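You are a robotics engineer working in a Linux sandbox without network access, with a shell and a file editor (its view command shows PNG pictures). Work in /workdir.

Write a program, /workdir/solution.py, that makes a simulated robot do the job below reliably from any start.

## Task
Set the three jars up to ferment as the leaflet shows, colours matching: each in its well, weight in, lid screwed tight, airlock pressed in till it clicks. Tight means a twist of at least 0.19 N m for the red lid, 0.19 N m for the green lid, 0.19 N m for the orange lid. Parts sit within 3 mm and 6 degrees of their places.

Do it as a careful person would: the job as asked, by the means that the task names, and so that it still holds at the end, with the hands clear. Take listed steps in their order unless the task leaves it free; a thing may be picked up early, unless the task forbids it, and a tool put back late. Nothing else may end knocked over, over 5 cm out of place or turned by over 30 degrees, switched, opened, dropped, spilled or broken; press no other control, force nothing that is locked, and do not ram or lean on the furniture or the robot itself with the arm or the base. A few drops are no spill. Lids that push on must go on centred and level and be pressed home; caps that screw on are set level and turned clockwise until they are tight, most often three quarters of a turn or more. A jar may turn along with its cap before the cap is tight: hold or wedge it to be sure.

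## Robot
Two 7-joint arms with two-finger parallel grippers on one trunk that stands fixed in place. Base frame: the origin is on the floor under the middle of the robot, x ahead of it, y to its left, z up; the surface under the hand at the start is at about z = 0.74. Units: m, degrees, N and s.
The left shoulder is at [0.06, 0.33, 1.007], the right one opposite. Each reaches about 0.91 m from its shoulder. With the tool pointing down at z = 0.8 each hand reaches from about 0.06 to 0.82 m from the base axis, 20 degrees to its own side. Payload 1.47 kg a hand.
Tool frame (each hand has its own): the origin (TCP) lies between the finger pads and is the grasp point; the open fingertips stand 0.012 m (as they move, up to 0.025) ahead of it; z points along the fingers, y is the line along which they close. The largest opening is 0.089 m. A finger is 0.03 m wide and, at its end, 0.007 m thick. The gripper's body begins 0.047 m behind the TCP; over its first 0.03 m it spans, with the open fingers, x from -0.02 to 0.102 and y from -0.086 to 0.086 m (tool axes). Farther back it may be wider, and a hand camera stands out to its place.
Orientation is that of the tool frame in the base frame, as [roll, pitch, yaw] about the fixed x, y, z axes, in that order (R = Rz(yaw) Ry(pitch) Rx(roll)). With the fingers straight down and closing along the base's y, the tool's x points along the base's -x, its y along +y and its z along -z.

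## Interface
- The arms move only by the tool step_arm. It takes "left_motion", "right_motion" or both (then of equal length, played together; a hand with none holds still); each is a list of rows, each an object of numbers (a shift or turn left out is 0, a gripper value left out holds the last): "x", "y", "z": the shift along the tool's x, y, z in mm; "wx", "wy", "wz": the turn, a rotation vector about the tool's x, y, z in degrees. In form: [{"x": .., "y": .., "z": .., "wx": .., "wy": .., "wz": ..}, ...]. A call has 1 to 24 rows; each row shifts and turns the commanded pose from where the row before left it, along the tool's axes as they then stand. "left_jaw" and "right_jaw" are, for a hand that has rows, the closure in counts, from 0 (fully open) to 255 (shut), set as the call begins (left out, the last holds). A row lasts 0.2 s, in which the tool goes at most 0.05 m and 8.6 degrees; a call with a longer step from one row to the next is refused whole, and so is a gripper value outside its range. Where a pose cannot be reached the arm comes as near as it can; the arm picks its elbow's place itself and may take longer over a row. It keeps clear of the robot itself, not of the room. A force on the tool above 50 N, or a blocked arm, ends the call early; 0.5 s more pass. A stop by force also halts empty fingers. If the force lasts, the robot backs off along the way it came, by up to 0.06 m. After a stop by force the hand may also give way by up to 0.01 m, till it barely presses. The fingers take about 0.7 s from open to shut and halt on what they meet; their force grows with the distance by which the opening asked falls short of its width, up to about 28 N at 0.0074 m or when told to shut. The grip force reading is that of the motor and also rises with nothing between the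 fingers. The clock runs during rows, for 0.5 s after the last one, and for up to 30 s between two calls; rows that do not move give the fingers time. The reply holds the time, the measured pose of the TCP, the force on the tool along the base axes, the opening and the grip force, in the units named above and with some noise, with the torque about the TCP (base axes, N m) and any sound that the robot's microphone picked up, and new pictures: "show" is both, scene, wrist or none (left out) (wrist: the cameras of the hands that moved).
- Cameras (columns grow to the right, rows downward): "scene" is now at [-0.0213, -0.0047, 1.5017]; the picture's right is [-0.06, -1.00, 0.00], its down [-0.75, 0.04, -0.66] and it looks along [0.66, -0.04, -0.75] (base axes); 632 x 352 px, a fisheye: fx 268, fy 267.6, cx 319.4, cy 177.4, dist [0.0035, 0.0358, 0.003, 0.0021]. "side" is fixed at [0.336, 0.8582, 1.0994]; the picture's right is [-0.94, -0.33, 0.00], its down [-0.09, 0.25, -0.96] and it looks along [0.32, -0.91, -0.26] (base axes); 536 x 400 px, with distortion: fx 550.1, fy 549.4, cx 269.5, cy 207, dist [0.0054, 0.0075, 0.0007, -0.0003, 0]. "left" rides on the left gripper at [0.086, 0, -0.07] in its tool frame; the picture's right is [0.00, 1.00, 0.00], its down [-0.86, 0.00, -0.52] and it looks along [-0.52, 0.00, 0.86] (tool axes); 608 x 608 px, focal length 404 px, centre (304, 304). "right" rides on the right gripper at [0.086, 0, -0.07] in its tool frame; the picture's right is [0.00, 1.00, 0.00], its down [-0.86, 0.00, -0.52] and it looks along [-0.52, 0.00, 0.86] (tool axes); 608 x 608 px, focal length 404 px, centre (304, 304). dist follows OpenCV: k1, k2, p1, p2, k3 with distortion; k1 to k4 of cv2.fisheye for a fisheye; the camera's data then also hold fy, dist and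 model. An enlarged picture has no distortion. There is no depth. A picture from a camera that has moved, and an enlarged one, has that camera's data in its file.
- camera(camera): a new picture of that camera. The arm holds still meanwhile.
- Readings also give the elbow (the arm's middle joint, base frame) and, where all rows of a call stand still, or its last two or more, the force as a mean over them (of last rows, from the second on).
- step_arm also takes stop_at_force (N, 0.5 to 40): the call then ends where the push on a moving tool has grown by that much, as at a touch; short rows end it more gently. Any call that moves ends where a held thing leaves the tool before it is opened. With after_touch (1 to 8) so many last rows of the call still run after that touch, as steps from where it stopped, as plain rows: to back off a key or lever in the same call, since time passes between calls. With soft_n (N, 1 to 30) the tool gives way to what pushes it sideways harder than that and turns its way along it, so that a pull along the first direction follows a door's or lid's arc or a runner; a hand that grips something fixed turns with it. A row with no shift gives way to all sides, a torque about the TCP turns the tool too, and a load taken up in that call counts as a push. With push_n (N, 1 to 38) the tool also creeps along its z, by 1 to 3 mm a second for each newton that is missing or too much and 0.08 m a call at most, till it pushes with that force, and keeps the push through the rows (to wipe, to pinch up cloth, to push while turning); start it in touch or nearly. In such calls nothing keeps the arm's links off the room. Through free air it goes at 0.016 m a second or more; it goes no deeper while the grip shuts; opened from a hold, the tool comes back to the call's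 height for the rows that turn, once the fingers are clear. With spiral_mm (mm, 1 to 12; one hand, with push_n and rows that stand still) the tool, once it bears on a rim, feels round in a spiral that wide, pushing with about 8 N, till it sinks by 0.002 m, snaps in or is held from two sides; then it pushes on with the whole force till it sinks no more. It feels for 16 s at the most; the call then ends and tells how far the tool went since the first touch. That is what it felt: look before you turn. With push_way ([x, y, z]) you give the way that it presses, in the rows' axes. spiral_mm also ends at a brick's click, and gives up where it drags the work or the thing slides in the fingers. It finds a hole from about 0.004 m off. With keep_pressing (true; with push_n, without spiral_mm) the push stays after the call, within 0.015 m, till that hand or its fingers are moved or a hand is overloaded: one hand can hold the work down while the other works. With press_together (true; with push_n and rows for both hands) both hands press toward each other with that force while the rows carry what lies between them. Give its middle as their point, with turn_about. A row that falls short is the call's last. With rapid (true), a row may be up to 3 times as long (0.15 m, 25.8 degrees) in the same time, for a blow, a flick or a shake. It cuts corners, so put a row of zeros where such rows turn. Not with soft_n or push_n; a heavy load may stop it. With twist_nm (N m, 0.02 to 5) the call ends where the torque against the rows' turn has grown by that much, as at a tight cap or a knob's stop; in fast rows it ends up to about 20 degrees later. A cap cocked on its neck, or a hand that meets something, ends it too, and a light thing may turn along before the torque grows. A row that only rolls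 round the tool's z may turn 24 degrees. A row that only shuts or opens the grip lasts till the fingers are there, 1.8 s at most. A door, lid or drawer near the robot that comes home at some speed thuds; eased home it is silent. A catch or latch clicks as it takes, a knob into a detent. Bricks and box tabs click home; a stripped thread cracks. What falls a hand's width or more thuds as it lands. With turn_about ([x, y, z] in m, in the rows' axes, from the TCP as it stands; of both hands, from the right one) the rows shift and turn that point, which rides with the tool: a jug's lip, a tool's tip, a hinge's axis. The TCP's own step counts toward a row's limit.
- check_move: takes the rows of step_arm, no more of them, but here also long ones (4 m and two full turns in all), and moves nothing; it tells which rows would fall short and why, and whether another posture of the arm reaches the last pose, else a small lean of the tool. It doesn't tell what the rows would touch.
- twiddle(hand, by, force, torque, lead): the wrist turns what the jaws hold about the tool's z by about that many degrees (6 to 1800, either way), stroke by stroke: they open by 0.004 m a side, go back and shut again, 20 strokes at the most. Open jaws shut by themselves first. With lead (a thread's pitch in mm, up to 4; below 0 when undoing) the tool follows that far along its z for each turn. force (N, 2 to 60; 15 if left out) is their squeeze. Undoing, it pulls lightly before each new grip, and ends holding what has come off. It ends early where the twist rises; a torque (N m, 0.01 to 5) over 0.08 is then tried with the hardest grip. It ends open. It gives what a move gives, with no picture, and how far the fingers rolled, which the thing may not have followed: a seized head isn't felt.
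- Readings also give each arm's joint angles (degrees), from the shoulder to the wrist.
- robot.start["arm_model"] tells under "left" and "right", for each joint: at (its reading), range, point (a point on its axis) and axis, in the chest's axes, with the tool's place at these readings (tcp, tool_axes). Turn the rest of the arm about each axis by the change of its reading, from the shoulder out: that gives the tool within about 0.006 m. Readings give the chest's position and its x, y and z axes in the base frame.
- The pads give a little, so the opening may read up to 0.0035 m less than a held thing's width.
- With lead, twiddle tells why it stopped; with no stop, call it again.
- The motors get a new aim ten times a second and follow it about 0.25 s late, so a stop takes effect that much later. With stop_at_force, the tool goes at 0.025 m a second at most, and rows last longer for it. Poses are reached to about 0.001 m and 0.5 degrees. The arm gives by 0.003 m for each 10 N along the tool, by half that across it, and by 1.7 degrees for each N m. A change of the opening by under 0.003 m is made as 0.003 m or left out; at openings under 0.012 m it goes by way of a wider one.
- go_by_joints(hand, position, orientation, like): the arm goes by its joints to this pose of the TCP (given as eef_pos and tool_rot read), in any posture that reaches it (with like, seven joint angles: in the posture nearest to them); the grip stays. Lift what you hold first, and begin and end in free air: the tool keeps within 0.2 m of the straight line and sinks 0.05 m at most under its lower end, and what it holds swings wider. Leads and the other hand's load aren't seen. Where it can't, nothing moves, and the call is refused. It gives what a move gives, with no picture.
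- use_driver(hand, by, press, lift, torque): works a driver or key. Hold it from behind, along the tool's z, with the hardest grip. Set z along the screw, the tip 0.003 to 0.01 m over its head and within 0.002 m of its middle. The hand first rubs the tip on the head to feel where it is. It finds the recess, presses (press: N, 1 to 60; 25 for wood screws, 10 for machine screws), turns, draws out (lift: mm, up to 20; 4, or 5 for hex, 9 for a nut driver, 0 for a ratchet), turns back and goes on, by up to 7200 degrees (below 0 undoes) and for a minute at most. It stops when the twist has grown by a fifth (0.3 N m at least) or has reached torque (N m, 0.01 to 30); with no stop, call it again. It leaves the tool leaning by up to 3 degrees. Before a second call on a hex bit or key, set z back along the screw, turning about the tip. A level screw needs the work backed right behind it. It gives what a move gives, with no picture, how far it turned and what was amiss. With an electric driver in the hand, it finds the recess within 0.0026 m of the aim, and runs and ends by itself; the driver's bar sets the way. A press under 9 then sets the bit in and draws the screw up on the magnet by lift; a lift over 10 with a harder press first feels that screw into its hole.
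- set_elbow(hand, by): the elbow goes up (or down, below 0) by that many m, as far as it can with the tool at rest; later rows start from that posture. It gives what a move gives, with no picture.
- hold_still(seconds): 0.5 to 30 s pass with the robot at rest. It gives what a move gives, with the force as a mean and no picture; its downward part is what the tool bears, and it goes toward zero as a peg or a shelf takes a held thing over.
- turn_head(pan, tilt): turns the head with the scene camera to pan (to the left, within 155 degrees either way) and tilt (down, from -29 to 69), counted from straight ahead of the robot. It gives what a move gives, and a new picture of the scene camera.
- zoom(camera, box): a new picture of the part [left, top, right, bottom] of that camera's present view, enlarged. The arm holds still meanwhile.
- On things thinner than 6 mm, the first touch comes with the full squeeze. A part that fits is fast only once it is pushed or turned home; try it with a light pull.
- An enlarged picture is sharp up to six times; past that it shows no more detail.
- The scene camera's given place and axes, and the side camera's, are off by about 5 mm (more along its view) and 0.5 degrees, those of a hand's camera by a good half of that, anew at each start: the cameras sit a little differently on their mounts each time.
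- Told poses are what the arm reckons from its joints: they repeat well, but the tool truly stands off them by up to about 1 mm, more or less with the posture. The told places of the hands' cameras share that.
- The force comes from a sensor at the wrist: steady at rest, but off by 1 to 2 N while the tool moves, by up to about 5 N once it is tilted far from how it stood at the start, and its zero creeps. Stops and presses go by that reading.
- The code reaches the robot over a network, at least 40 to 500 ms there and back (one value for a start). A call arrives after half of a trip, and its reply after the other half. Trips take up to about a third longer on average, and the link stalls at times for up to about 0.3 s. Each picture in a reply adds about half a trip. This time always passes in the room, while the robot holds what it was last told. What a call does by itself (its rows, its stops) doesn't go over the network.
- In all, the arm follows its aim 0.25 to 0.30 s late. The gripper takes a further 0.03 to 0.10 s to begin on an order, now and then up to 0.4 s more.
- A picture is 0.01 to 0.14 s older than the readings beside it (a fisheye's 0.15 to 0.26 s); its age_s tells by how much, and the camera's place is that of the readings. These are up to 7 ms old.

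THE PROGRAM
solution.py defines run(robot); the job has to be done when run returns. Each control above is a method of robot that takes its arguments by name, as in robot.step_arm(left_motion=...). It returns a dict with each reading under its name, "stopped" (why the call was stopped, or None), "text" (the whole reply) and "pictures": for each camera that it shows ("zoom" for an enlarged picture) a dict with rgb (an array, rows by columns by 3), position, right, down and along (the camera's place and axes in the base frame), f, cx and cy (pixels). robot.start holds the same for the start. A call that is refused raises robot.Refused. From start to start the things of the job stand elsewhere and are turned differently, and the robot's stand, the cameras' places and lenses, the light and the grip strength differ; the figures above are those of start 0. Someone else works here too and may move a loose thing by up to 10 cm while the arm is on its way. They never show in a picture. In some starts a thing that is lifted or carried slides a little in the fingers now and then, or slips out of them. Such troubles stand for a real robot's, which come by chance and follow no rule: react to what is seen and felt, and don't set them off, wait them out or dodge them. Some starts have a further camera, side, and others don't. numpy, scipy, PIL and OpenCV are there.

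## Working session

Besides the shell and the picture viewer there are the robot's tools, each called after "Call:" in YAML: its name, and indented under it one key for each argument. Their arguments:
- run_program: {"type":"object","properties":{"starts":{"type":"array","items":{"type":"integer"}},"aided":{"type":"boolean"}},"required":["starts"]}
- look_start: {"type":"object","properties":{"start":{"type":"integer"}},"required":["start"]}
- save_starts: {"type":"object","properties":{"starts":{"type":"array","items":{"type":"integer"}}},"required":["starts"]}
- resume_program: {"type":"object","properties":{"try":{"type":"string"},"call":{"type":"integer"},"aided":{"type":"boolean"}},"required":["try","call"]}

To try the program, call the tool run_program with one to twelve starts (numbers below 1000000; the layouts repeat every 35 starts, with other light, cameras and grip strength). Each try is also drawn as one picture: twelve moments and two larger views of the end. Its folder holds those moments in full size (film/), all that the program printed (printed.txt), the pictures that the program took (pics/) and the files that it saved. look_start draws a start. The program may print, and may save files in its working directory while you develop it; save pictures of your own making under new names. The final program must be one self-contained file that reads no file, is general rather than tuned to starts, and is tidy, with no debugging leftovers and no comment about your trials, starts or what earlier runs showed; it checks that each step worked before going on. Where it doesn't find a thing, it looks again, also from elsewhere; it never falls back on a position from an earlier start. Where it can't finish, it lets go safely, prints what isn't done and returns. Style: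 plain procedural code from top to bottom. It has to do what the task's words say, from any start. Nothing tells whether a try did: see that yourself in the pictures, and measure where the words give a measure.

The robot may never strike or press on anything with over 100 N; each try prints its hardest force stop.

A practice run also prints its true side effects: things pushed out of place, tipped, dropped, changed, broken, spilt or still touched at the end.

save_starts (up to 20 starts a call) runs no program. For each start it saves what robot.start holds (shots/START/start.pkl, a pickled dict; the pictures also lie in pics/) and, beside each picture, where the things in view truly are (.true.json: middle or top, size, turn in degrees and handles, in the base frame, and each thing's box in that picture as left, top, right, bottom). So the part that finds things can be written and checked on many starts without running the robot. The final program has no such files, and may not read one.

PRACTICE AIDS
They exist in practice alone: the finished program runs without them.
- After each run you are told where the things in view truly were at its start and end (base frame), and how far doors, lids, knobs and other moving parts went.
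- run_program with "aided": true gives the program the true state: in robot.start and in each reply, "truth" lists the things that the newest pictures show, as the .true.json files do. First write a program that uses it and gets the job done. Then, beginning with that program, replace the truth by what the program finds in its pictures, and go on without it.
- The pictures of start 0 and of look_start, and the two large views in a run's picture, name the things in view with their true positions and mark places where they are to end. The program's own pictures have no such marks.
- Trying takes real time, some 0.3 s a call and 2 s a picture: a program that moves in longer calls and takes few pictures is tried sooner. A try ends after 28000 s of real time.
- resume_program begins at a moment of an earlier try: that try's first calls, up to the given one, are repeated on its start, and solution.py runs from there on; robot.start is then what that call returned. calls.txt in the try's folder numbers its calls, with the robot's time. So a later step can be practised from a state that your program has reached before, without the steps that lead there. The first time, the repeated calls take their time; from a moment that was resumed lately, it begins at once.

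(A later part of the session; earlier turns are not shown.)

```bash
cd /workdir && sed -n 860,1220p solution.py
```

```text
}
BY_ITS_BODY, BY_ITS_CAP = (TCP, 0.055, 0.028, 0.044), (TCP, 0.080, 0.0325, 0.046)
BY_ITS_NECK = (fingertip(0.016) - [0.0, 0.0, 0.008], 0.016, 0.016, 0.028)
BY_ITS_ENDS = (TCP + [0.0, 0.0, 0.003], AIRLOCK_HEIGHT / 2, AIRLOCK_HEIGHT, FULL_GAP)
FALLEN = {
    "jar": [(TCP, 0.060, 0.0625, FULL_GAP)],
    "weight": [(TCP, 0.010, 0.041, 0.062)],
    "lid": [(TCP, 0.012, 0.060, 0.080)],
    "airlock": [BY_ITS_BODY, BY_ITS_CAP, BY_ITS_NECK, BY_ITS_ENDS],
}
# The leans between which the camera and the wrist stay off the table when the fingers are at it.
LEAST_LEAN, MOST_LEAN = -30, 60
# How the hand stands when it places a part: the TCP's height above the jar, the heading off the
# bearing, the least lean, and how much more lean than is needed will still do.
PLACING = {
    "jar": (0.90, 0, 15, 30),
    "weight": (0.912, 0, 0, 3),
    "lid": (0.907, 45, 0, 15),
    "airlock": (0.965, 0, 20, 55),
}
# How far a part may come to hang lower when it slides or swivels in the fingers: it is carried that much over things.
SAG = {"jar": 0.03, "weight": 0.014, "lid": 0.024, "airlock": 0.014}
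# Steps ahead and to the side by which a part feels for its seat.
FEELERS = ((0, 0), (1, 0), (-1, 0), (0, 1), (0, -1), (2, 0), (-2, 0), (1, 1), (-1, -1), (1, -1), (-1, 1))


def worker(thing):
    """The hand that places this part."""
    if thing["kind"] == "weight":
        return min(SIDE, key=lambda hand: apart(SHOULDER[hand], well_of(thing)))
    return "left" if thing["kind"] == "jar" else "right"


def needed_lean(thing):
    z, off_heading, least, _ = PLACING[thing["kind"]]
    return max(least, least_lean(worker(thing), at(well_of(thing), z), off_heading, 0.638))


def obstacles(but):
    """Upright cylinders that hold everything but this thing, as rows of x, y, radius and top."""
    first, centre, last = (state["wells"][colour]["foot"] for colour in COLOURS)
    along = (last - first) / np.linalg.norm(last - first)
    board = [(s, 0.0, 0.056) for s in np.linspace(-0.115, 0.115, 11)]
    board += itertools.product((-0.149, 0.149), (-0.034, 0.034), [0.024])
    discs = [(*(centre + s * along + t * np.cross(along, UP))[:2], radius, centre[2]) for s, t, radius in board]
    discs += state["fixtures"]
    for thing in known(but):
        for radius, height in rings(thing):
            x, y, z = thing["foot"] + height * thing["axis"]
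            discs.append((x, y, radius, z + radius * math.hypot(*thing["axis"][:2])))
    return np.array(discs)


def fingers(gap):
    """Points on the fingers, in the tool frame."""
    levels = ((fingertip(gap)[2], 0.007), (0.0, 0.015), (-0.025, 0.03))
    return np.array([(x, side * (gap / 2 + out), z) for z, thickness in levels for x in (-0.015, 0.015)
                     for side in (-1, 1) for out in (0.0, thickness)])


def whole_hand(gap):
    """Points on the fingers, the gripper's body, its camera and the wrist, in the tool frame."""
    body = itertools.product((-0.02, 0.02), np.linspace(-0.086, 0.086, 9), (-0.047, -0.077))
    camera = itertools.product(np.linspace(0.04, 0.102, 4), (-0.025, 0.0, 0.025), (-0.047, -0.09))
    wrist = itertools.product((-0.05, 0.0), (-0.05, 0.0, 0.05), np.linspace(-0.11, -0.29, 7))
    return np.concatenate([fingers(gap), [*body, *camera, *wrist]])


def clearance(points, discs):
    beside = np.linalg.norm(points[:, None, :2] - discs[:, :2], axis=2) - discs[:, 2]
    return np.maximum(beside, points[:, None, 2] - discs[:, 3]).min(initial=1.0)


def best_grip(thing):
    """The grip with room around it that is fit to place the part, or else to put it down better, or None."""
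    kind, standing = thing["kind"], thing["axis"][2] > 0.7
    holds = [STANDING[kind]] if standing else FALLEN[kind]
    lowest, need, hover = hull(thing)[:, 2].min(), needed_lean(thing), ceiling()
    discs = obstacles(thing)
    discs = discs[discs[:, 3] > lowest + 0.003]
    toward = math.degrees(math.atan2(thing["axis"][1], thing["axis"][0]))
    leans = need + np.arange(0, 36, 5) if standing else np.arange(LEAST_LEAN, MOST_LEAN + 1, 10)
    # A thing that the fingers have slid off is taken a little lower down.
    deeper, grips = 0.0015 * min(thing["fumbles"], 2), []
    for hold, hand, turn, lean in itertools.product(holds, SIDE, range(0, 360, 15), leans):
        point, height, width, opening = hold
        off_heading = wrap(toward + turn - bearing(hand, middle(thing)))
        heading = bearing(hand, middle(thing)) + off_heading
        axes = attitude(heading, lean)
        tcp = thing["foot"] + height * thing["axis"] - axes @ point
        tcp[2] = max(tcp[2] - deeper, lowest + 0.003 - (fingers(width) @ axes[2]).min())
        askew = abs(math.degrees(math.asin(min(1.0, abs(thing["axis"] @ axes[:, 1])))) - 90 * (hold is BY_ITS_ENDS))
        if abs(off_heading) > 155 or askew > 16 or not in_reach(hand, at(tcp, hover), heading, lean, 0.638):
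            continue
        spare = righting_lean(thing["axis"] @ axes) - need
        direct = hand == worker(thing) and -4 < spare <= PLACING[kind][3] and (standing or hold is BY_ITS_BODY)
        room = clearance(tcp + whole_hand(opening) @ axes.T, discs)
        cost = 100 * (not direct) + abs(off_heading) / 10 + 3 * askew
        cost += np.interp(room, (-0.1, 0.0, 0.002, 0.02), (2500, 300, 90, 0))
        if kind == "airlock" and not direct:
            cost += abs(lean) / 3 + 40 * (hold is BY_ITS_ENDS)
        else:
            cost += abs(spare) / 3 + 60 * (spare + need < -20)
        cost += 60 * sum(old["height"] == height and abs(wrap(old["heading"] - heading)) < 20 for old in thing["tried"])
        grips.append(dict(hand=hand, tcp=tcp, heading=heading, lean=float(lean), height=height, width=width,
                          opening=opening, direct=direct, room=room, cost=cost))
    return min(grips, key=lambda grip: grip["cost"], default=None)


def taker(thing):
    grip = best_grip(thing)
    return grip["hand"] if grip else min(SIDE, key=lambda hand: apart(SHOULDER[hand], thing["foot"]))


def in_hand(hand, pose, share):
    """A gripped thing's foot and axis in the tool frame. The fingers centre it: a share of its offset remains."""
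    position, axes = measured(hand)
    height, (x, y, z) = pose["grip"]["height"], pose["axis"] @ axes
    axis = np.array([x, round(y), z]) / math.hypot(x, round(y), z)
    return (pose["foot"] + height * pose["axis"] - position) @ axes * [1, share, 1] - height * axis, axis


def pick(thing, grip):
    """Closes the hand on the thing, after a last look from just above it."""
    hand, above = grip["hand"], min(ceiling(), hull(thing)[:, 2].max() + 0.04)
    thing["tried"].append(grip)
    go_over(hand, at(grip["tcp"], ceiling()), grip["heading"], grip["lean"], gap=grip["opening"])
    if lower(hand, above, TCP, 6, step=0.01) > above + 0.003:
        raise Trouble("something is in the hand's way")
    picture = photograph(hand)
    pose = search([picture], [thing], grid(0.03, 0.001))
    if pose["score"] < 0.3 or apart(pose["foot"], thing["foot"]) > 0.006:
        raise Trouble("it is no longer there")
    pose = fit([picture], pose)
    sound = pose["support"] > LIKELY and abs(pose["foot"][2] - thing["foot"][2]) < 0.008
    pose = levelled(picture, pose, thing["foot"][2]) if sound else thing
    tcp = grip["tcp"] + pose["foot"] - thing["foot"]
    thing["foot"] = pose["foot"]
    move(hand, at(tcp, above))
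    if lower(hand, tcp[2], TCP, 6) > tcp[2] + 0.003:
        raise Trouble("the fingers met something")
    if abs(set_gap(hand, 0.0) - grip["width"]) > 0.005:
        thing["missed"].append(middle(thing))
        thing["fumbles"] += 1
        raise Trouble("the fingers did not close on it")
    thing.update(grip=grip, tried=[], merit=LIKELY)
    thing["held"] = in_hand(hand, thing, 0.0)
    state["held"] = thing


def as_held(hand, thing):
    """The held thing in the base frame."""
    position, axes = measured(hand)
    return dict(thing, foot=position + axes @ thing["held"][0], axis=axes @ thing["held"][1])


def still_held(hand, thing):
    return reading(hand, "finger_gap") > thing["grip"]["width"] - 0.007


def inspect(hand, thing):
    """Looks whether the held thing has slid or swivelled. Gives its foot in the tool frame and its righting lean."""
    picture = photograph(hand)
    if not still_held(hand, thing):
        raise Trouble("it slipped out of the fingers")
    pivot, expected = measured(hand)[1][:, 1], as_held(hand, thing)
    places = middle(expected) + grid(0.024, 0.003, picture["along"][None])
    shifts = grid(0.026, 0.001, picture["down"][None])
    # A round outline looks the same when tilted as far the other way, and an airlock shows little else than its cap.
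    most, doubt = (20, 0.15) if thing["kind"] == "airlock" else (45, 0.06)
    guesses, found = [(expected, []), (expected, [pivot])], []
    for angle in range(-36, 37, 12):
        axis = Rotation.from_rotvec(angle * pivot, degrees=True).apply(expected["axis"])
        guess = search([picture], [posed(expected, place, axis) for place in places], shifts)
        guesses += [(guess, [pivot])] if angle else [(guess, []), (guess, [pivot])]
    for guess, turns in guesses:
        pose = fit([picture], guess, turns, (8, 4, 2))
        shift = middle(pose) - middle(expected)
        swivel = math.degrees(math.acos(np.clip(pose["axis"] @ expected["axis"], -1.0, 1.0)))
        slid = np.linalg.norm(shift) > 0.002 or swivel > 4
        if swivel < most:
            merit = pose["support"] - 0.04 * slid - doubt * len(turns) - 100 * max(abs(shift @ pivot) - 0.002, 0)
            found.append((merit, slid, pose))
    merit, slid, pose = max(found, key=lambda entry: entry[0])
    if merit > (LIKELY if slid else thing["merit"] - 0.05):
        thing.update(held=in_hand(hand, pose, 0.5), merit=merit)
    return thing["held"][0], righting_lean(thing["held"][1])


def load_points(thing):
    """Points on the hand and on the thing that it holds, in the tool's axes and counted from the thing's foot."""
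    foot, axis = thing["held"]
    return np.concatenate([whole_hand(thing["grip"]["width"]) - foot, hull(dict(thing, foot=np.zeros(3), axis=axis))])


def carry(hand, thing, goal, heading, lean):
    """Takes the held thing's foot over the goal, low over the table and round what stands on it."""
    foot, aim = thing["held"][0], state[hand]
    start, discs = place_of(hand, foot), obstacles(thing)
    attitudes = np.linspace((aim["heading"], aim["lean"]), (heading, lean), 4)
    offsets = np.concatenate([load_points(thing) @ attitude(*angles).T for angles in attitudes])
    low = TABLE + 0.05 - offsets[:, 2].min()
    needed = discs[:, 3] + SAG[thing["kind"]] - offsets[:, None, 2]
    point, disc = np.nonzero(needed > low)
    spots, radii, needed = discs[disc, :2] - offsets[point, :2], discs[disc, 2] + 0.015, needed[point, disc]

    def safe_height(here, there):
        line = (there - here)[:2]
        share = np.clip((spots - here[:2]) @ line / (line @ line + 1e-9), 0.0, 1.0)
        return needed[np.linalg.norm(spots - here[:2] - share[:, None] * line, axis=1) < radii].max(initial=low)

    routes = []
    detours = [np.array([x, y, 0.0]) for x in np.arange(0.46, 0.81, 0.035) for y in np.arange(-0.49, 0.5, 0.035)]
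    for via in [goal, *detours]:
        first = safe_height(start, via)
        second = max(first, safe_height(via, goal))
        cost = apart(start, via) * (1 + 25 * (first - low)) + apart(via, goal) * (1.05 + 25 * (second - low))
        routes.append((cost, via, first, second))
    for limit, (_, via, first, second) in itertools.product((0.640, 0.646), sorted(routes, key=lambda route: route[0])):
        stops = [[*at(place, z) - attitude(heading, lean) @ foot, heading, lean]
                 for place, z in ((via, first), (via, second), (goal, second))]
        along = stretches(hand, [*at(start, first) - aim["axes"] @ foot, aim["heading"], aim["lean"]], *stops)
        if min(along) >= FOLDED - 0.015 and max(along) <= limit:
            break
    else:
        raise Trouble("there is no way to carry it")
    lift(hand, max(first, start[2]), foot, step=0.01)
    foot, _ = inspect(hand, thing)
    travel(hand, at(via, first), heading, lean, first, foot, step=0.014, turn=4.0)
    if via is not goal:
        travel(hand, at(goal, second), heading, lean, second, foot, step=0.014)


def release(hand, gap, gently_to=0.0):
    """Opens the fingers and takes the hand up and clear, slowly as far as the given height."""
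    thing, state["held"] = state["held"], None
    if thing:
        thing.update(as_held(hand, thing))
    set_gap(hand, gap)
    if place_of(hand)[2] < gently_to:
        lift(hand, gently_to, step=0.003)
    top = at(place_of(hand), max(ceiling(), place_of(hand)[2]))
    move(hand, drawn_in(hand, top, state[hand]["heading"], state[hand]["lean"], 0.644), step=0.02)


def free_spot(hand, thing, lean, off_heading):
    """The roomiest spot for the held thing's foot that both this hand and the thing's worker reach, or None."""
    discs, points, here = obstacles(thing), load_points(thing), place_of(hand, thing["held"][0])
    other, spots = worker(thing), []
    for x, y in itertools.product(np.arange(0.46, 0.63, 0.02), np.arange(-0.4, 0.41, 0.02)):
        heading, hover = bearing(hand, (x, y)) + off_heading, np.array([x, y, ceiling()])
        if in_reach(hand, hover, heading, lean, 0.62) and in_reach(other, hover, bearing(other, hover), 0.0, 0.62):
            offsets = points @ attitude(heading, lean).T
            spot = np.array([x, y, TABLE - offsets[:, 2].min()])
            room = clearance(spot + offsets, discs[discs[:, 3] > TABLE])
            spots.append((min(room, 0.05) - 0.03 * apart(spot, here), spot))
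    room, spot = max(spots, key=lambda entry: entry[0], default=(0.0, None))
    return spot if room > 0 else None


def put_down(hand, thing):
    """Puts the held thing on a free spot, as upright as the hand can turn it and so that it is easily taken."""
    righting = righting_lean(thing["held"][1])
    lean = min(righting, MOST_LEAN) if righting > -20 and thing["kind"] != "airlock" else thing["grip"]["lean"]
    if {"jar": 20, "lid": 60}.get(thing["kind"], 90) < righting - lean < 90:
        # It would topple from that slant, so it is laid on its side, to be taken anew.
        lean = righting - 90.5
    options = []
    for off_heading in (0, 45, -45, 90, -90, 135, -135):
        spot = free_spot(hand, thing, lean, off_heading)
        if spot is not None:
            heading = bearing(hand, spot) + off_heading
            grip = best_grip(dict(thing, foot=spot, axis=attitude(heading, lean) @ thing["held"][1]))
            options.append((abs(off_heading) / 6 + (grip["cost"] if grip else 1000), spot, heading))
    if not options:
        raise Trouble("there is no free spot for it")
    _, spot, heading = min(options, key=lambda option: option[0])
    carry(hand, thing, spot, heading, lean)
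    lower(hand, spot[2] - 0.004, thing["held"][0], 3)
    release(hand, thing["grip"]["opening"])


def drag_clear(thing):
    """Draws a thing that lies too close to others into the open, with the shut fingertips pressing on its top."""
    points, discs, hover = hull(thing), obstacles(thing), ceiling()
    discs = discs[discs[:, 3] > points[:, 2].min() + 0.003]
    top = points[points[:, 2] > points[:, 2].max() - 0.003].mean(0)
    pulls, ways = [], []
    for heading in range(0, 360, 15):
        path = np.arange(0.01, 0.125, 0.01)[:, None] * way(heading)
        rooms = np.minimum([clearance(points + pull, discs) for pull in path], 0.04)
        merit = rooms.mean() + 3 * rooms.min() - 0.1 * apart(top + path[-1], (0.55, 0.0))
        pulls.append((merit, path[max(rooms.argmax(), 3)]))
    pull = max(pulls, key=lambda entry: entry[0])[1]
    for hand, off_heading, lean in itertools.product(SIDE, range(-150, 151, 15), (0, 15, 30, 45)):
        heading, corner = bearing(hand, top) + off_heading, fingertip(0.0) - [0.015 * (lean > 0), 0.0, 0.0]
        axes = attitude(heading, lean)
        if all(in_reach(hand, at(place - axes @ corner, hover), heading, lean, 0.638) for place in (top, top + pull)):
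            offsets = (whole_hand(0.0) - corner) @ axes.T
            room = min(clearance(top + share * pull + offsets, discs) for share in (0.0, 0.5, 1.0))
            ways.append((min(room, 0.01) - 1e-4 * lean - 2e-5 * abs(off_heading), hand, heading, lean, corner))
    if not ways:
        raise Trouble("it is out of reach")
    _, hand, heading, lean, corner = max(ways, key=lambda entry: entry[0])
    thing.update(tried=[], drags=thing["drags"] + 1)
    go_over(hand, at(top - attitude(heading, lean) @ corner, hover), heading, lean, gap=0.0)
    zero, z = load(hand), lower(hand, top[2] - 0.008, corner, 3)
    if z > top[2] + 0.008:
        raise Trouble("the fingers met something")
    for place in np.linspace(top, top + pull, round(np.linalg.norm(pull) / 0.005)):
        force = (load(hand) - zero)[:3]
        if np.linalg.norm(force[:2]) > 10:
            break
        z += GIVE[2] * (force[2] - 4)
        move(hand, at(place, z), point=corner, step=0.003, free=False)
    thing["foot"] = thing["foot"] + at(place_of(hand, corner) - top, 0.0) / 2
    release(hand, 0.0)


def fetch(thing, there=False):
    """Gets the thing into its worker's hand, by way of the table where it needs a new grip. There: it was just seen."""
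    for _ in range(4):
        if not there:
            find(thing)
        grip, there = best_grip(thing), False
        if not grip:
            raise Trouble("it is out of reach")
        flat = thing["kind"] in ("weight", "lid") or thing["axis"][2] < 0.5
        loose = flat and hull(thing)[:, 2].min() < TABLE + BOARD_TOP + 0.01
        if loose and (grip["room"] < -0.002 * thing["drags"] or len(thing["tried"]) >= 2):
            drag_clear(thing)
            continue
        pick(thing, grip)
        if grip["direct"]:
            return grip["hand"]
        put_down(grip["hand"], thing)
    raise Trouble("there is no good grip on it")


def seat(hand, thing, place, above, home, spacing, push=0.0):
    """Lowers the held thing into its place, with a push of so many N, and feels round where it stops short of home."""
    heading, least = bearing(hand, place) + PLACING[thing["kind"]][1], needed_lean(thing)
    carry(hand, thing, place, heading, max(righting_lean(thing["held"][1]), least))
    if abs(reading(hand, "joint angles")[0]) > 150:
        raise Trouble("the shoulder is too near the end of its range")
    for number, (ahead, aside) in enumerate(FEELERS):
        if number in (0, 1, 5):
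            foot, lean = inspect(hand, thing)
            if not -8 < lean - least < PLACING[thing["kind"]][3] + 6:
                raise Trouble("it has swivelled in the fingers")
        spot = place + spacing * (ahead * way(heading) + aside * way(heading + 90))
        move(hand, at(spot, max(above, place_of(hand, foot)[2])), lean=max(lean, least - 3), point=foot)
        zero = load(hand)
        depth = lower(hand, home[0], foot, 3, step=0.003) - home[0]
        if push and depth > 0.001:
            press(hand, zero, push, depth + 0.003)
        if place_of(hand, foot)[2] < home[1]:
            return foot
        lift(hand, max(above, place_of(hand, foot)[2] + 0.005), foot, step=0.01)
    raise Trouble("it does not go into its place")
```

```bash
cd /workdir && sed -n 1220,1535p solution.py
```

```text
def recover():
    """Puts down what the working hand still holds, and takes the hand clear."""
    hand, thing = state["hand"], state["held"]
    if thing and set_gap(hand, 0.0) and still_held(hand, thing):
        try:
            put_down(hand, thing)
        except Trouble as trouble:
            print(f"It could not be put on a free spot: {trouble}.")
    thing = state["held"]
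    if thing and still_held(hand, thing):
        lower(hand, TABLE, thing["held"][0], 3)
    elif thing:
        thing.update(foot=at(place_of(hand), TABLE), axis=UP)
        state["held"] = None
    squeezing = reading(hand, "grip_force") > 5
    try:
        release(hand, min(FULL_GAP, float(reading(hand, "finger_gap")) + 0.005 * squeezing))
    except Trouble:
        unlock(hand)


# ------------------------------------------------------------------------------------- the steps

# Each step is a look, which tells whether the part is as it should be, and the work that gets it there.
ATTEMPTS = 14
# The twist that a lid is given, well over the 0.19 N m that it needs, and the push that keeps its jar from turning.
TWIST, HOLD_DOWN = 0.27, 20.0
# How far the hand aims below a part that it turns or lets go of, so that the jar does not rock and jolt its weight.
STEADYING = 0.0045 * UP
# The opening that frees a weight's knob and still fits into a jar's mouth.
MOUTH_GAP = 0.0168
LID_DOWN = RIM - 0.012


def jar_of(thing):
    return state["things"]["jar", thing["colour"]]


def sight_jar(picture, jar):
    """Tells whether the open jar stands in its well, and notes just where."""
    mouth = refind(picture, dict(jar, kind="mouth", foot=at(well_of(jar), TABLE + WELL_FLOOR), axis=UP), 0.02)
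    if mouth["score"] < 0.35 or mouth["support"] < LIKELY or abs(mouth["foot"][2] - TABLE - WELL_FLOOR) > 0.005:
        return False
    jar.update(foot=levelled(picture, mouth, TABLE + WELL_FLOOR)["foot"], axis=UP, lost=False)
    return True


def jar_is_set(jar):
    """Tells whether the jar stands in its well; if not, notes just where the well is."""
    picture = overlook(worker(jar), well_of(jar))
    if sight_jar(picture, jar):
        return True
    ring = refind(picture, state["wells"][jar["colour"]], 0.012)
    if ring["support"] > 0.8:
        state["wells"][jar["colour"]].update(levelled(picture, ring, TABLE + BOARD_TOP))
    return False


def set_jar(jar):
    hand, floor = fetch(jar), TABLE + WELL_FLOOR
    seat(hand, jar, well_of(jar), TABLE + BOARD_TOP + 0.008, (floor - 0.02, floor + 0.012), 0.003, 7.0)
    release(hand, FULL_GAP)


def weight_is_in(weight):
    """Tells whether the weight lies knob up in the middle of its jar."""
    jar = jar_of(weight)
    picture = overlook(worker(weight), jar["foot"])
    if not sight_jar(picture, jar):
        raise Trouble("its jar is not seen in its well")
    pose = refind(picture, dict(weight, foot=jar["foot"] + VEG_TOP * UP, axis=UP), 0.008)
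    weight["there"] = pose["score"] > 0.65 and pose["support"] > LIKELY
    if weight["there"]:
        weight.update(foot=levelled(picture, pose, jar["foot"][2] + VEG_TOP)["foot"], axis=UP, lost=False)
    return weight["there"] and apart(weight["foot"], jar["foot"]) < min(0.0011 + 0.0002 * weight["shifts"], 0.0023)


def knob_depth(lean):
    """The lowest height of the TCP at which the fingers can open inside a jar's mouth."""
    return RIM + 0.0045 + 0.015 * math.sin(math.radians(lean))


def centre_weight(hand, weight, jar):
    """Shifts a weight inside its jar: with the rim between the fingers, the back of the inner one pushes the knob."""
    off, radial, gap = weight["foot"] - jar["foot"], bearing(hand, jar["foot"]), 0.026
    turn = (math.degrees(math.atan2(off[1], off[0])) - radial) % 180 - 90
    for share, lean in itertools.product(np.linspace(1, 0, 7), range(10)):
        heading = radial + share * turn
        outward = way(heading + 90) * np.sign(off @ way(heading + 90))
        by_knob, by_wall = (jar["foot"] + (radius + gap / 2) * outward for radius in (KNOB_WIDTH / 2 + 0.007, 0.0185))
        if in_reach(hand, at(by_wall, ceiling()), heading, lean, 0.640):
            break
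    tip, top = fingertip(gap), jar["foot"][2] + VEG_TOP + WEIGHT_HEIGHT
    go_over(hand, at(by_knob - attitude(heading, lean) @ tip, ceiling()), heading, lean, gap=gap)
    if lower(hand, top + 0.004, tip, 3) > top + 0.006:
        raise Trouble("the fingers met something")
    move(hand, at(by_wall, top + 0.004), point=tip, step=0.002, free=False)
    depth = lower(hand, top - 0.004, tip, 6, step=0.002)
    if depth < top - 0.0015:
        move(hand, at(by_knob, depth), point=tip, step=0.001, free=False)
        move(hand, at((by_knob + by_wall) / 2, depth), point=tip, step=0.001, free=False)
        weight["shifts"] += 1
    release(hand, gap, RIM + 0.02)


def put_weight_in(weight):
    """Lowers the weight into its jar by the knob; one that lies in it already is shifted to the middle."""
    jar = jar_of(weight)
    if weight["there"]:
        return centre_weight(worker(weight), weight, jar)
    hand = fetch(weight)
    foot, axis = weight["held"]
    home = max(jar["foot"][2] + VEG_TOP + 0.0005, knob_depth(righting_lean(axis)) + foot @ axis)
    seat(hand, weight, jar["foot"], RIM + 0.006, (home, home + 0.005), 0.001)
    release(hand, MOUTH_GAP, RIM + 0.02)


def sight_lid(picture, lid):
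    """Tells whether the lid is on its jar, and notes how it sits."""
    poses = [dict(lid, foot=at(jar_of(lid)["foot"], z), axis=UP) for z in (LID_DOWN, LID_DOWN + 0.006, RIM)]
    pose = search([picture], poses, grid(0.025, 0.001))
    if pose["score"] < 0.55:
        return False
    lid.update(fit([picture], pose, across(UP)), lost=False)
    return lid["support"] > LIKELY


def lid_is_tight(lid):
    """Tells whether the lid has taken the full twist and sits level and all the way down."""
    jar = jar_of(lid)
    picture = overlook(worker(lid), jar["foot"])
    lid["there"] = sight_lid(picture, lid)
    if not lid["there"] and not sight_jar(picture, jar):
        raise Trouble("its jar is not seen in its well")
    return lid["there"] and lid.get("twisted", False) and lid["foot"][2] < LID_DOWN + 0.003 and upright(lid)


def regrip(hand, point, place, heading):
    """Lets go of the lid and takes it anew at this heading. Gives the force and twist that are read with no load."""
    set_gap(hand, 0.074)
    move(hand, place, heading, point=point, turn=8.4)
    call("hold_still", seconds=0.8)
    zero = load(hand, point)
    if abs(set_gap(hand, 0.0) - 2 * LID_RADIUS) > 0.004:
        raise Trouble("the fingers did not close on it")
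    return zero


def tighten(hand, point, place):
    """Presses the jar into its well, so that it holds, and turns the lid in small steps. Tells if it got tight."""
    zero = regrip(hand, point, place, bearing(hand, place) + 25)
    move(hand, place - 0.01 * UP, point=point, step=0.003, free=False)
    twists, tight = [], False
    while not tight and len(twists) < 16:
        give = GIVE * ((load(hand, point) - zero)[:3] - HOLD_DOWN * UP)
        goal = np.clip(place_of(hand, point) + give, place - [0.008, 0.008, 0.02], place + 0.008)
        move(hand, goal, state[hand]["heading"] - 3.5, point=point, turn=2.0, free=False)
        twists.append((load(hand, point) - zero)[3])
        tight = sum(twists[-2:]) / 2 >= TWIST
    move(hand, place - STEADYING, state[hand]["heading"] + 0.5, point=point, step=0.003, free=False)
    return tight or np.median(twists[-7:]) >= TWIST - 0.03


def screw_on(hand, lid, place):
    """Turns the lid clockwise in strokes, pressing lightly, until it stops and can be tightened."""
    point, radial = STANDING["lid"][0], bearing(hand, place)
    for _ in range(12):
        regrip(hand, point, place, radial + 45)
        move(hand, place - STEADYING, point=point, step=0.002, free=False)
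        if move(hand, place - STEADYING - 0.001 * UP, radial - 45, point=point, free=False, twist_nm=0.1)["stopped"]:
            move(hand, place - STEADYING, point=point, step=0.002, free=False)
            if tighten(hand, point, place):
                lid["twisted"] = True
                return
    raise Trouble("it does not get tight")


def screw_lid_on(lid):
    """Sets the lid level on its jar, unless it sits on the thread already, and screws it tight."""
    hand, jar = worker(lid), jar_of(lid)
    lid["twisted"] = False
    if lid["there"] and upright(lid) and lid["foot"][2] < RIM - 0.004:
        place, lean = lid["foot"], needed_lean(lid)
        heading = bearing(hand, place) + 45
        go_over(hand, at(place - attitude(heading, lean) @ STANDING["lid"][0], ceiling()), heading, lean, gap=0.074)
        if lower(hand, LID_DOWN, STANDING["lid"][0], 6) > LID_DOWN + 0.003:
            raise Trouble("the fingers met something")
    else:
        fetch(lid, lid["there"])
        place = place_of(hand, seat(hand, lid, jar["foot"], RIM + 0.005, (LID_DOWN + 0.001, RIM - 0.0035), 0.0012))
        lid.update(as_held(hand, lid))
        state["held"] = None
    screw_on(hand, lid, at(place, LID_DOWN))
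    release(hand, 0.080)


def airlock_is_home(airlock):
    """Tells whether the airlock has clicked and stands in its lid; if not, notes just where the grommet is."""
    lid = state["things"]["lid", airlock["colour"]]
    state["top"] = LID_DOWN + 0.012 + AIRLOCK_HEIGHT
    picture = overlook(worker(airlock), lid["foot"])
    seen = search([picture], [lid], grid(0.03, 0.001))
    hole = project(picture, seen["foot"] + LID_HEIGHT * UP + grid(0.006, 0.001))
    airlock["there"] = sample(picture["shows"][airlock["colour"]], hole[None]).mean() > 0.45
    if airlock["there"]:
        airlock.update(foot=lid["foot"] + 0.004 * UP, axis=UP, lost=False)
    elif apart(seen["foot"], jar_of(lid)["foot"]) < 0.01 and sight_lid(picture, lid):
        lid.update(levelled(picture, lid, LID_DOWN))
    else:
        raise Trouble("its lid is not seen in its place")
    return airlock["there"] and airlock.get("clicked", False)


def press_airlock_in(airlock):
    """Presses the airlock home in its grommet; one that stands in it already gets a harder push from above."""
    hand, lid, clicks = worker(airlock), state["things"]["lid", airlock["colour"]], state["clicks"]
    if airlock["there"]:
        heading, lean = bearing(hand, lid["foot"]), least_lean(hand, at(lid["foot"], ceiling()))
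        corner, cap = fingertip(0.0) - [0.015 * min(1.0, lean / 3), 0.0, 0.0], airlock["foot"] + AIRLOCK_HEIGHT * UP
        go_over(hand, at(cap - attitude(heading, lean) @ corner, ceiling()), heading, lean, gap=0.0)
        lower(hand, cap[2] - 0.008, corner, 3, step=0.002)
        most, gap = 42.0, 0.0
    else:
        fetch(airlock)
        home = (LID_DOWN + 0.007, LID_DOWN + 0.012)
        seat(hand, airlock, lid["foot"], LID_DOWN + LID_HEIGHT + 0.005, home, 0.003, 11.0)
        most, gap = 22.0, airlock["grip"]["opening"]
    if state["clicks"] == clicks:
        call("hold_still", seconds=0.5)
        height = place_of(hand)[2]
        press(hand, load(hand), most, 0.05)
        if place_of(hand)[2] < height - 0.02:
            raise Trouble("it is not in its grommet")
    move(hand, place_of(hand) - STEADYING, step=0.002, free=False)
    airlock["clicked"] = state["clicks"] > clicks
    release(hand, gap)


STEPS = (
    ("jar", ("orange", "green", "red"), jar_is_set, set_jar, "is not in its well"),
    ("weight", ("red", "green", "orange"), weight_is_in, put_weight_in, "is not in its jar"),
    ("lid", ("red", "green", "orange"), lid_is_tight, screw_lid_on, "is not screwed tight"),
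    ("airlock", ("red", "green", "orange"), airlock_is_home, press_airlock_in, "is not pressed in"),
)


def complete(thing, is_done, work):
    """Looks and works in turn until the part is as it should be."""
    troubled = False
    for attempt in range(ATTEMPTS + 1):
        try:
            if troubled:
                recover()
            troubled = False
            if is_done(thing):
                thing["placed"] = True
                return
            if attempt < ATTEMPTS:
                work(thing)
        except Trouble as trouble:
            print(f"The {thing['colour']} {thing['kind']}: {trouble}.")
            troubled = True
    if troubled:
        recover()
    raise Trouble(f"the {thing['colour']} {thing['kind']} could not be placed")


def prepare(work, *given):
    """Does a piece of the preparation, and starts it anew after a trouble."""
    for _ in range(2):
        try:
            return work(*given)
        except Trouble as trouble:
            print(f"Starting this anew: {trouble}.")
            withdraw()
    return work(*given)


def withdraw():
    """Takes both hands clear of the work."""
    for hand in SIDE:
        try:
            park(hand)
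        except Trouble as trouble:
            print(f"The {hand} hand could not be parked: {trouble}.")


def run(robot):
    """Looks the table over, takes the steps in the leaflet's order and tells what has been done."""
    state.update(robot=robot, reading=robot.start, hand="left", held=None, clicks=0, top=RIM + 0.008)
    state.update(table={}, fixtures=[], mount={hand: np.zeros(6) for hand in SIDE})
    state["head shift"] = np.zeros(3)
    state["wells"] = {colour: new_thing("well", colour) for colour in COLOURS}
    state["things"] = {(kind, colour): new_thing(kind, colour)
                       for kind in ("lid", "airlock", "weight", "jar") for colour in COLOURS[::-1]}
    for hand in SIDE:
        (position, axes), (_, pitch, yaw) = measured(hand), reading(hand, "tool_rot")
        state[hand] = dict(position=position, axes=axes, heading=float(yaw), lean=-float(pitch))
    try:
        prepare(unfold)
        prepare(survey)
        prepare(calibrate, "right")
        prepare(find_stand)
        prepare(calibrate, "left")
        for kind, colours, is_done, work, _ in STEPS:
            for colour in colours:
                complete(state["things"][kind, colour], is_done, work)
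            withdraw()
    except Trouble as trouble:
        print(f"Stopping: {trouble}.")
        withdraw()
    left = [f"the {colour} {kind} {fault}" for kind, colours, _, _, fault in STEPS for colour in colours
            if not state["things"][kind, colour]["placed"]]
    print("Not done: " + "; ".join(left) + "." if left else "All three jars are set up.")
```

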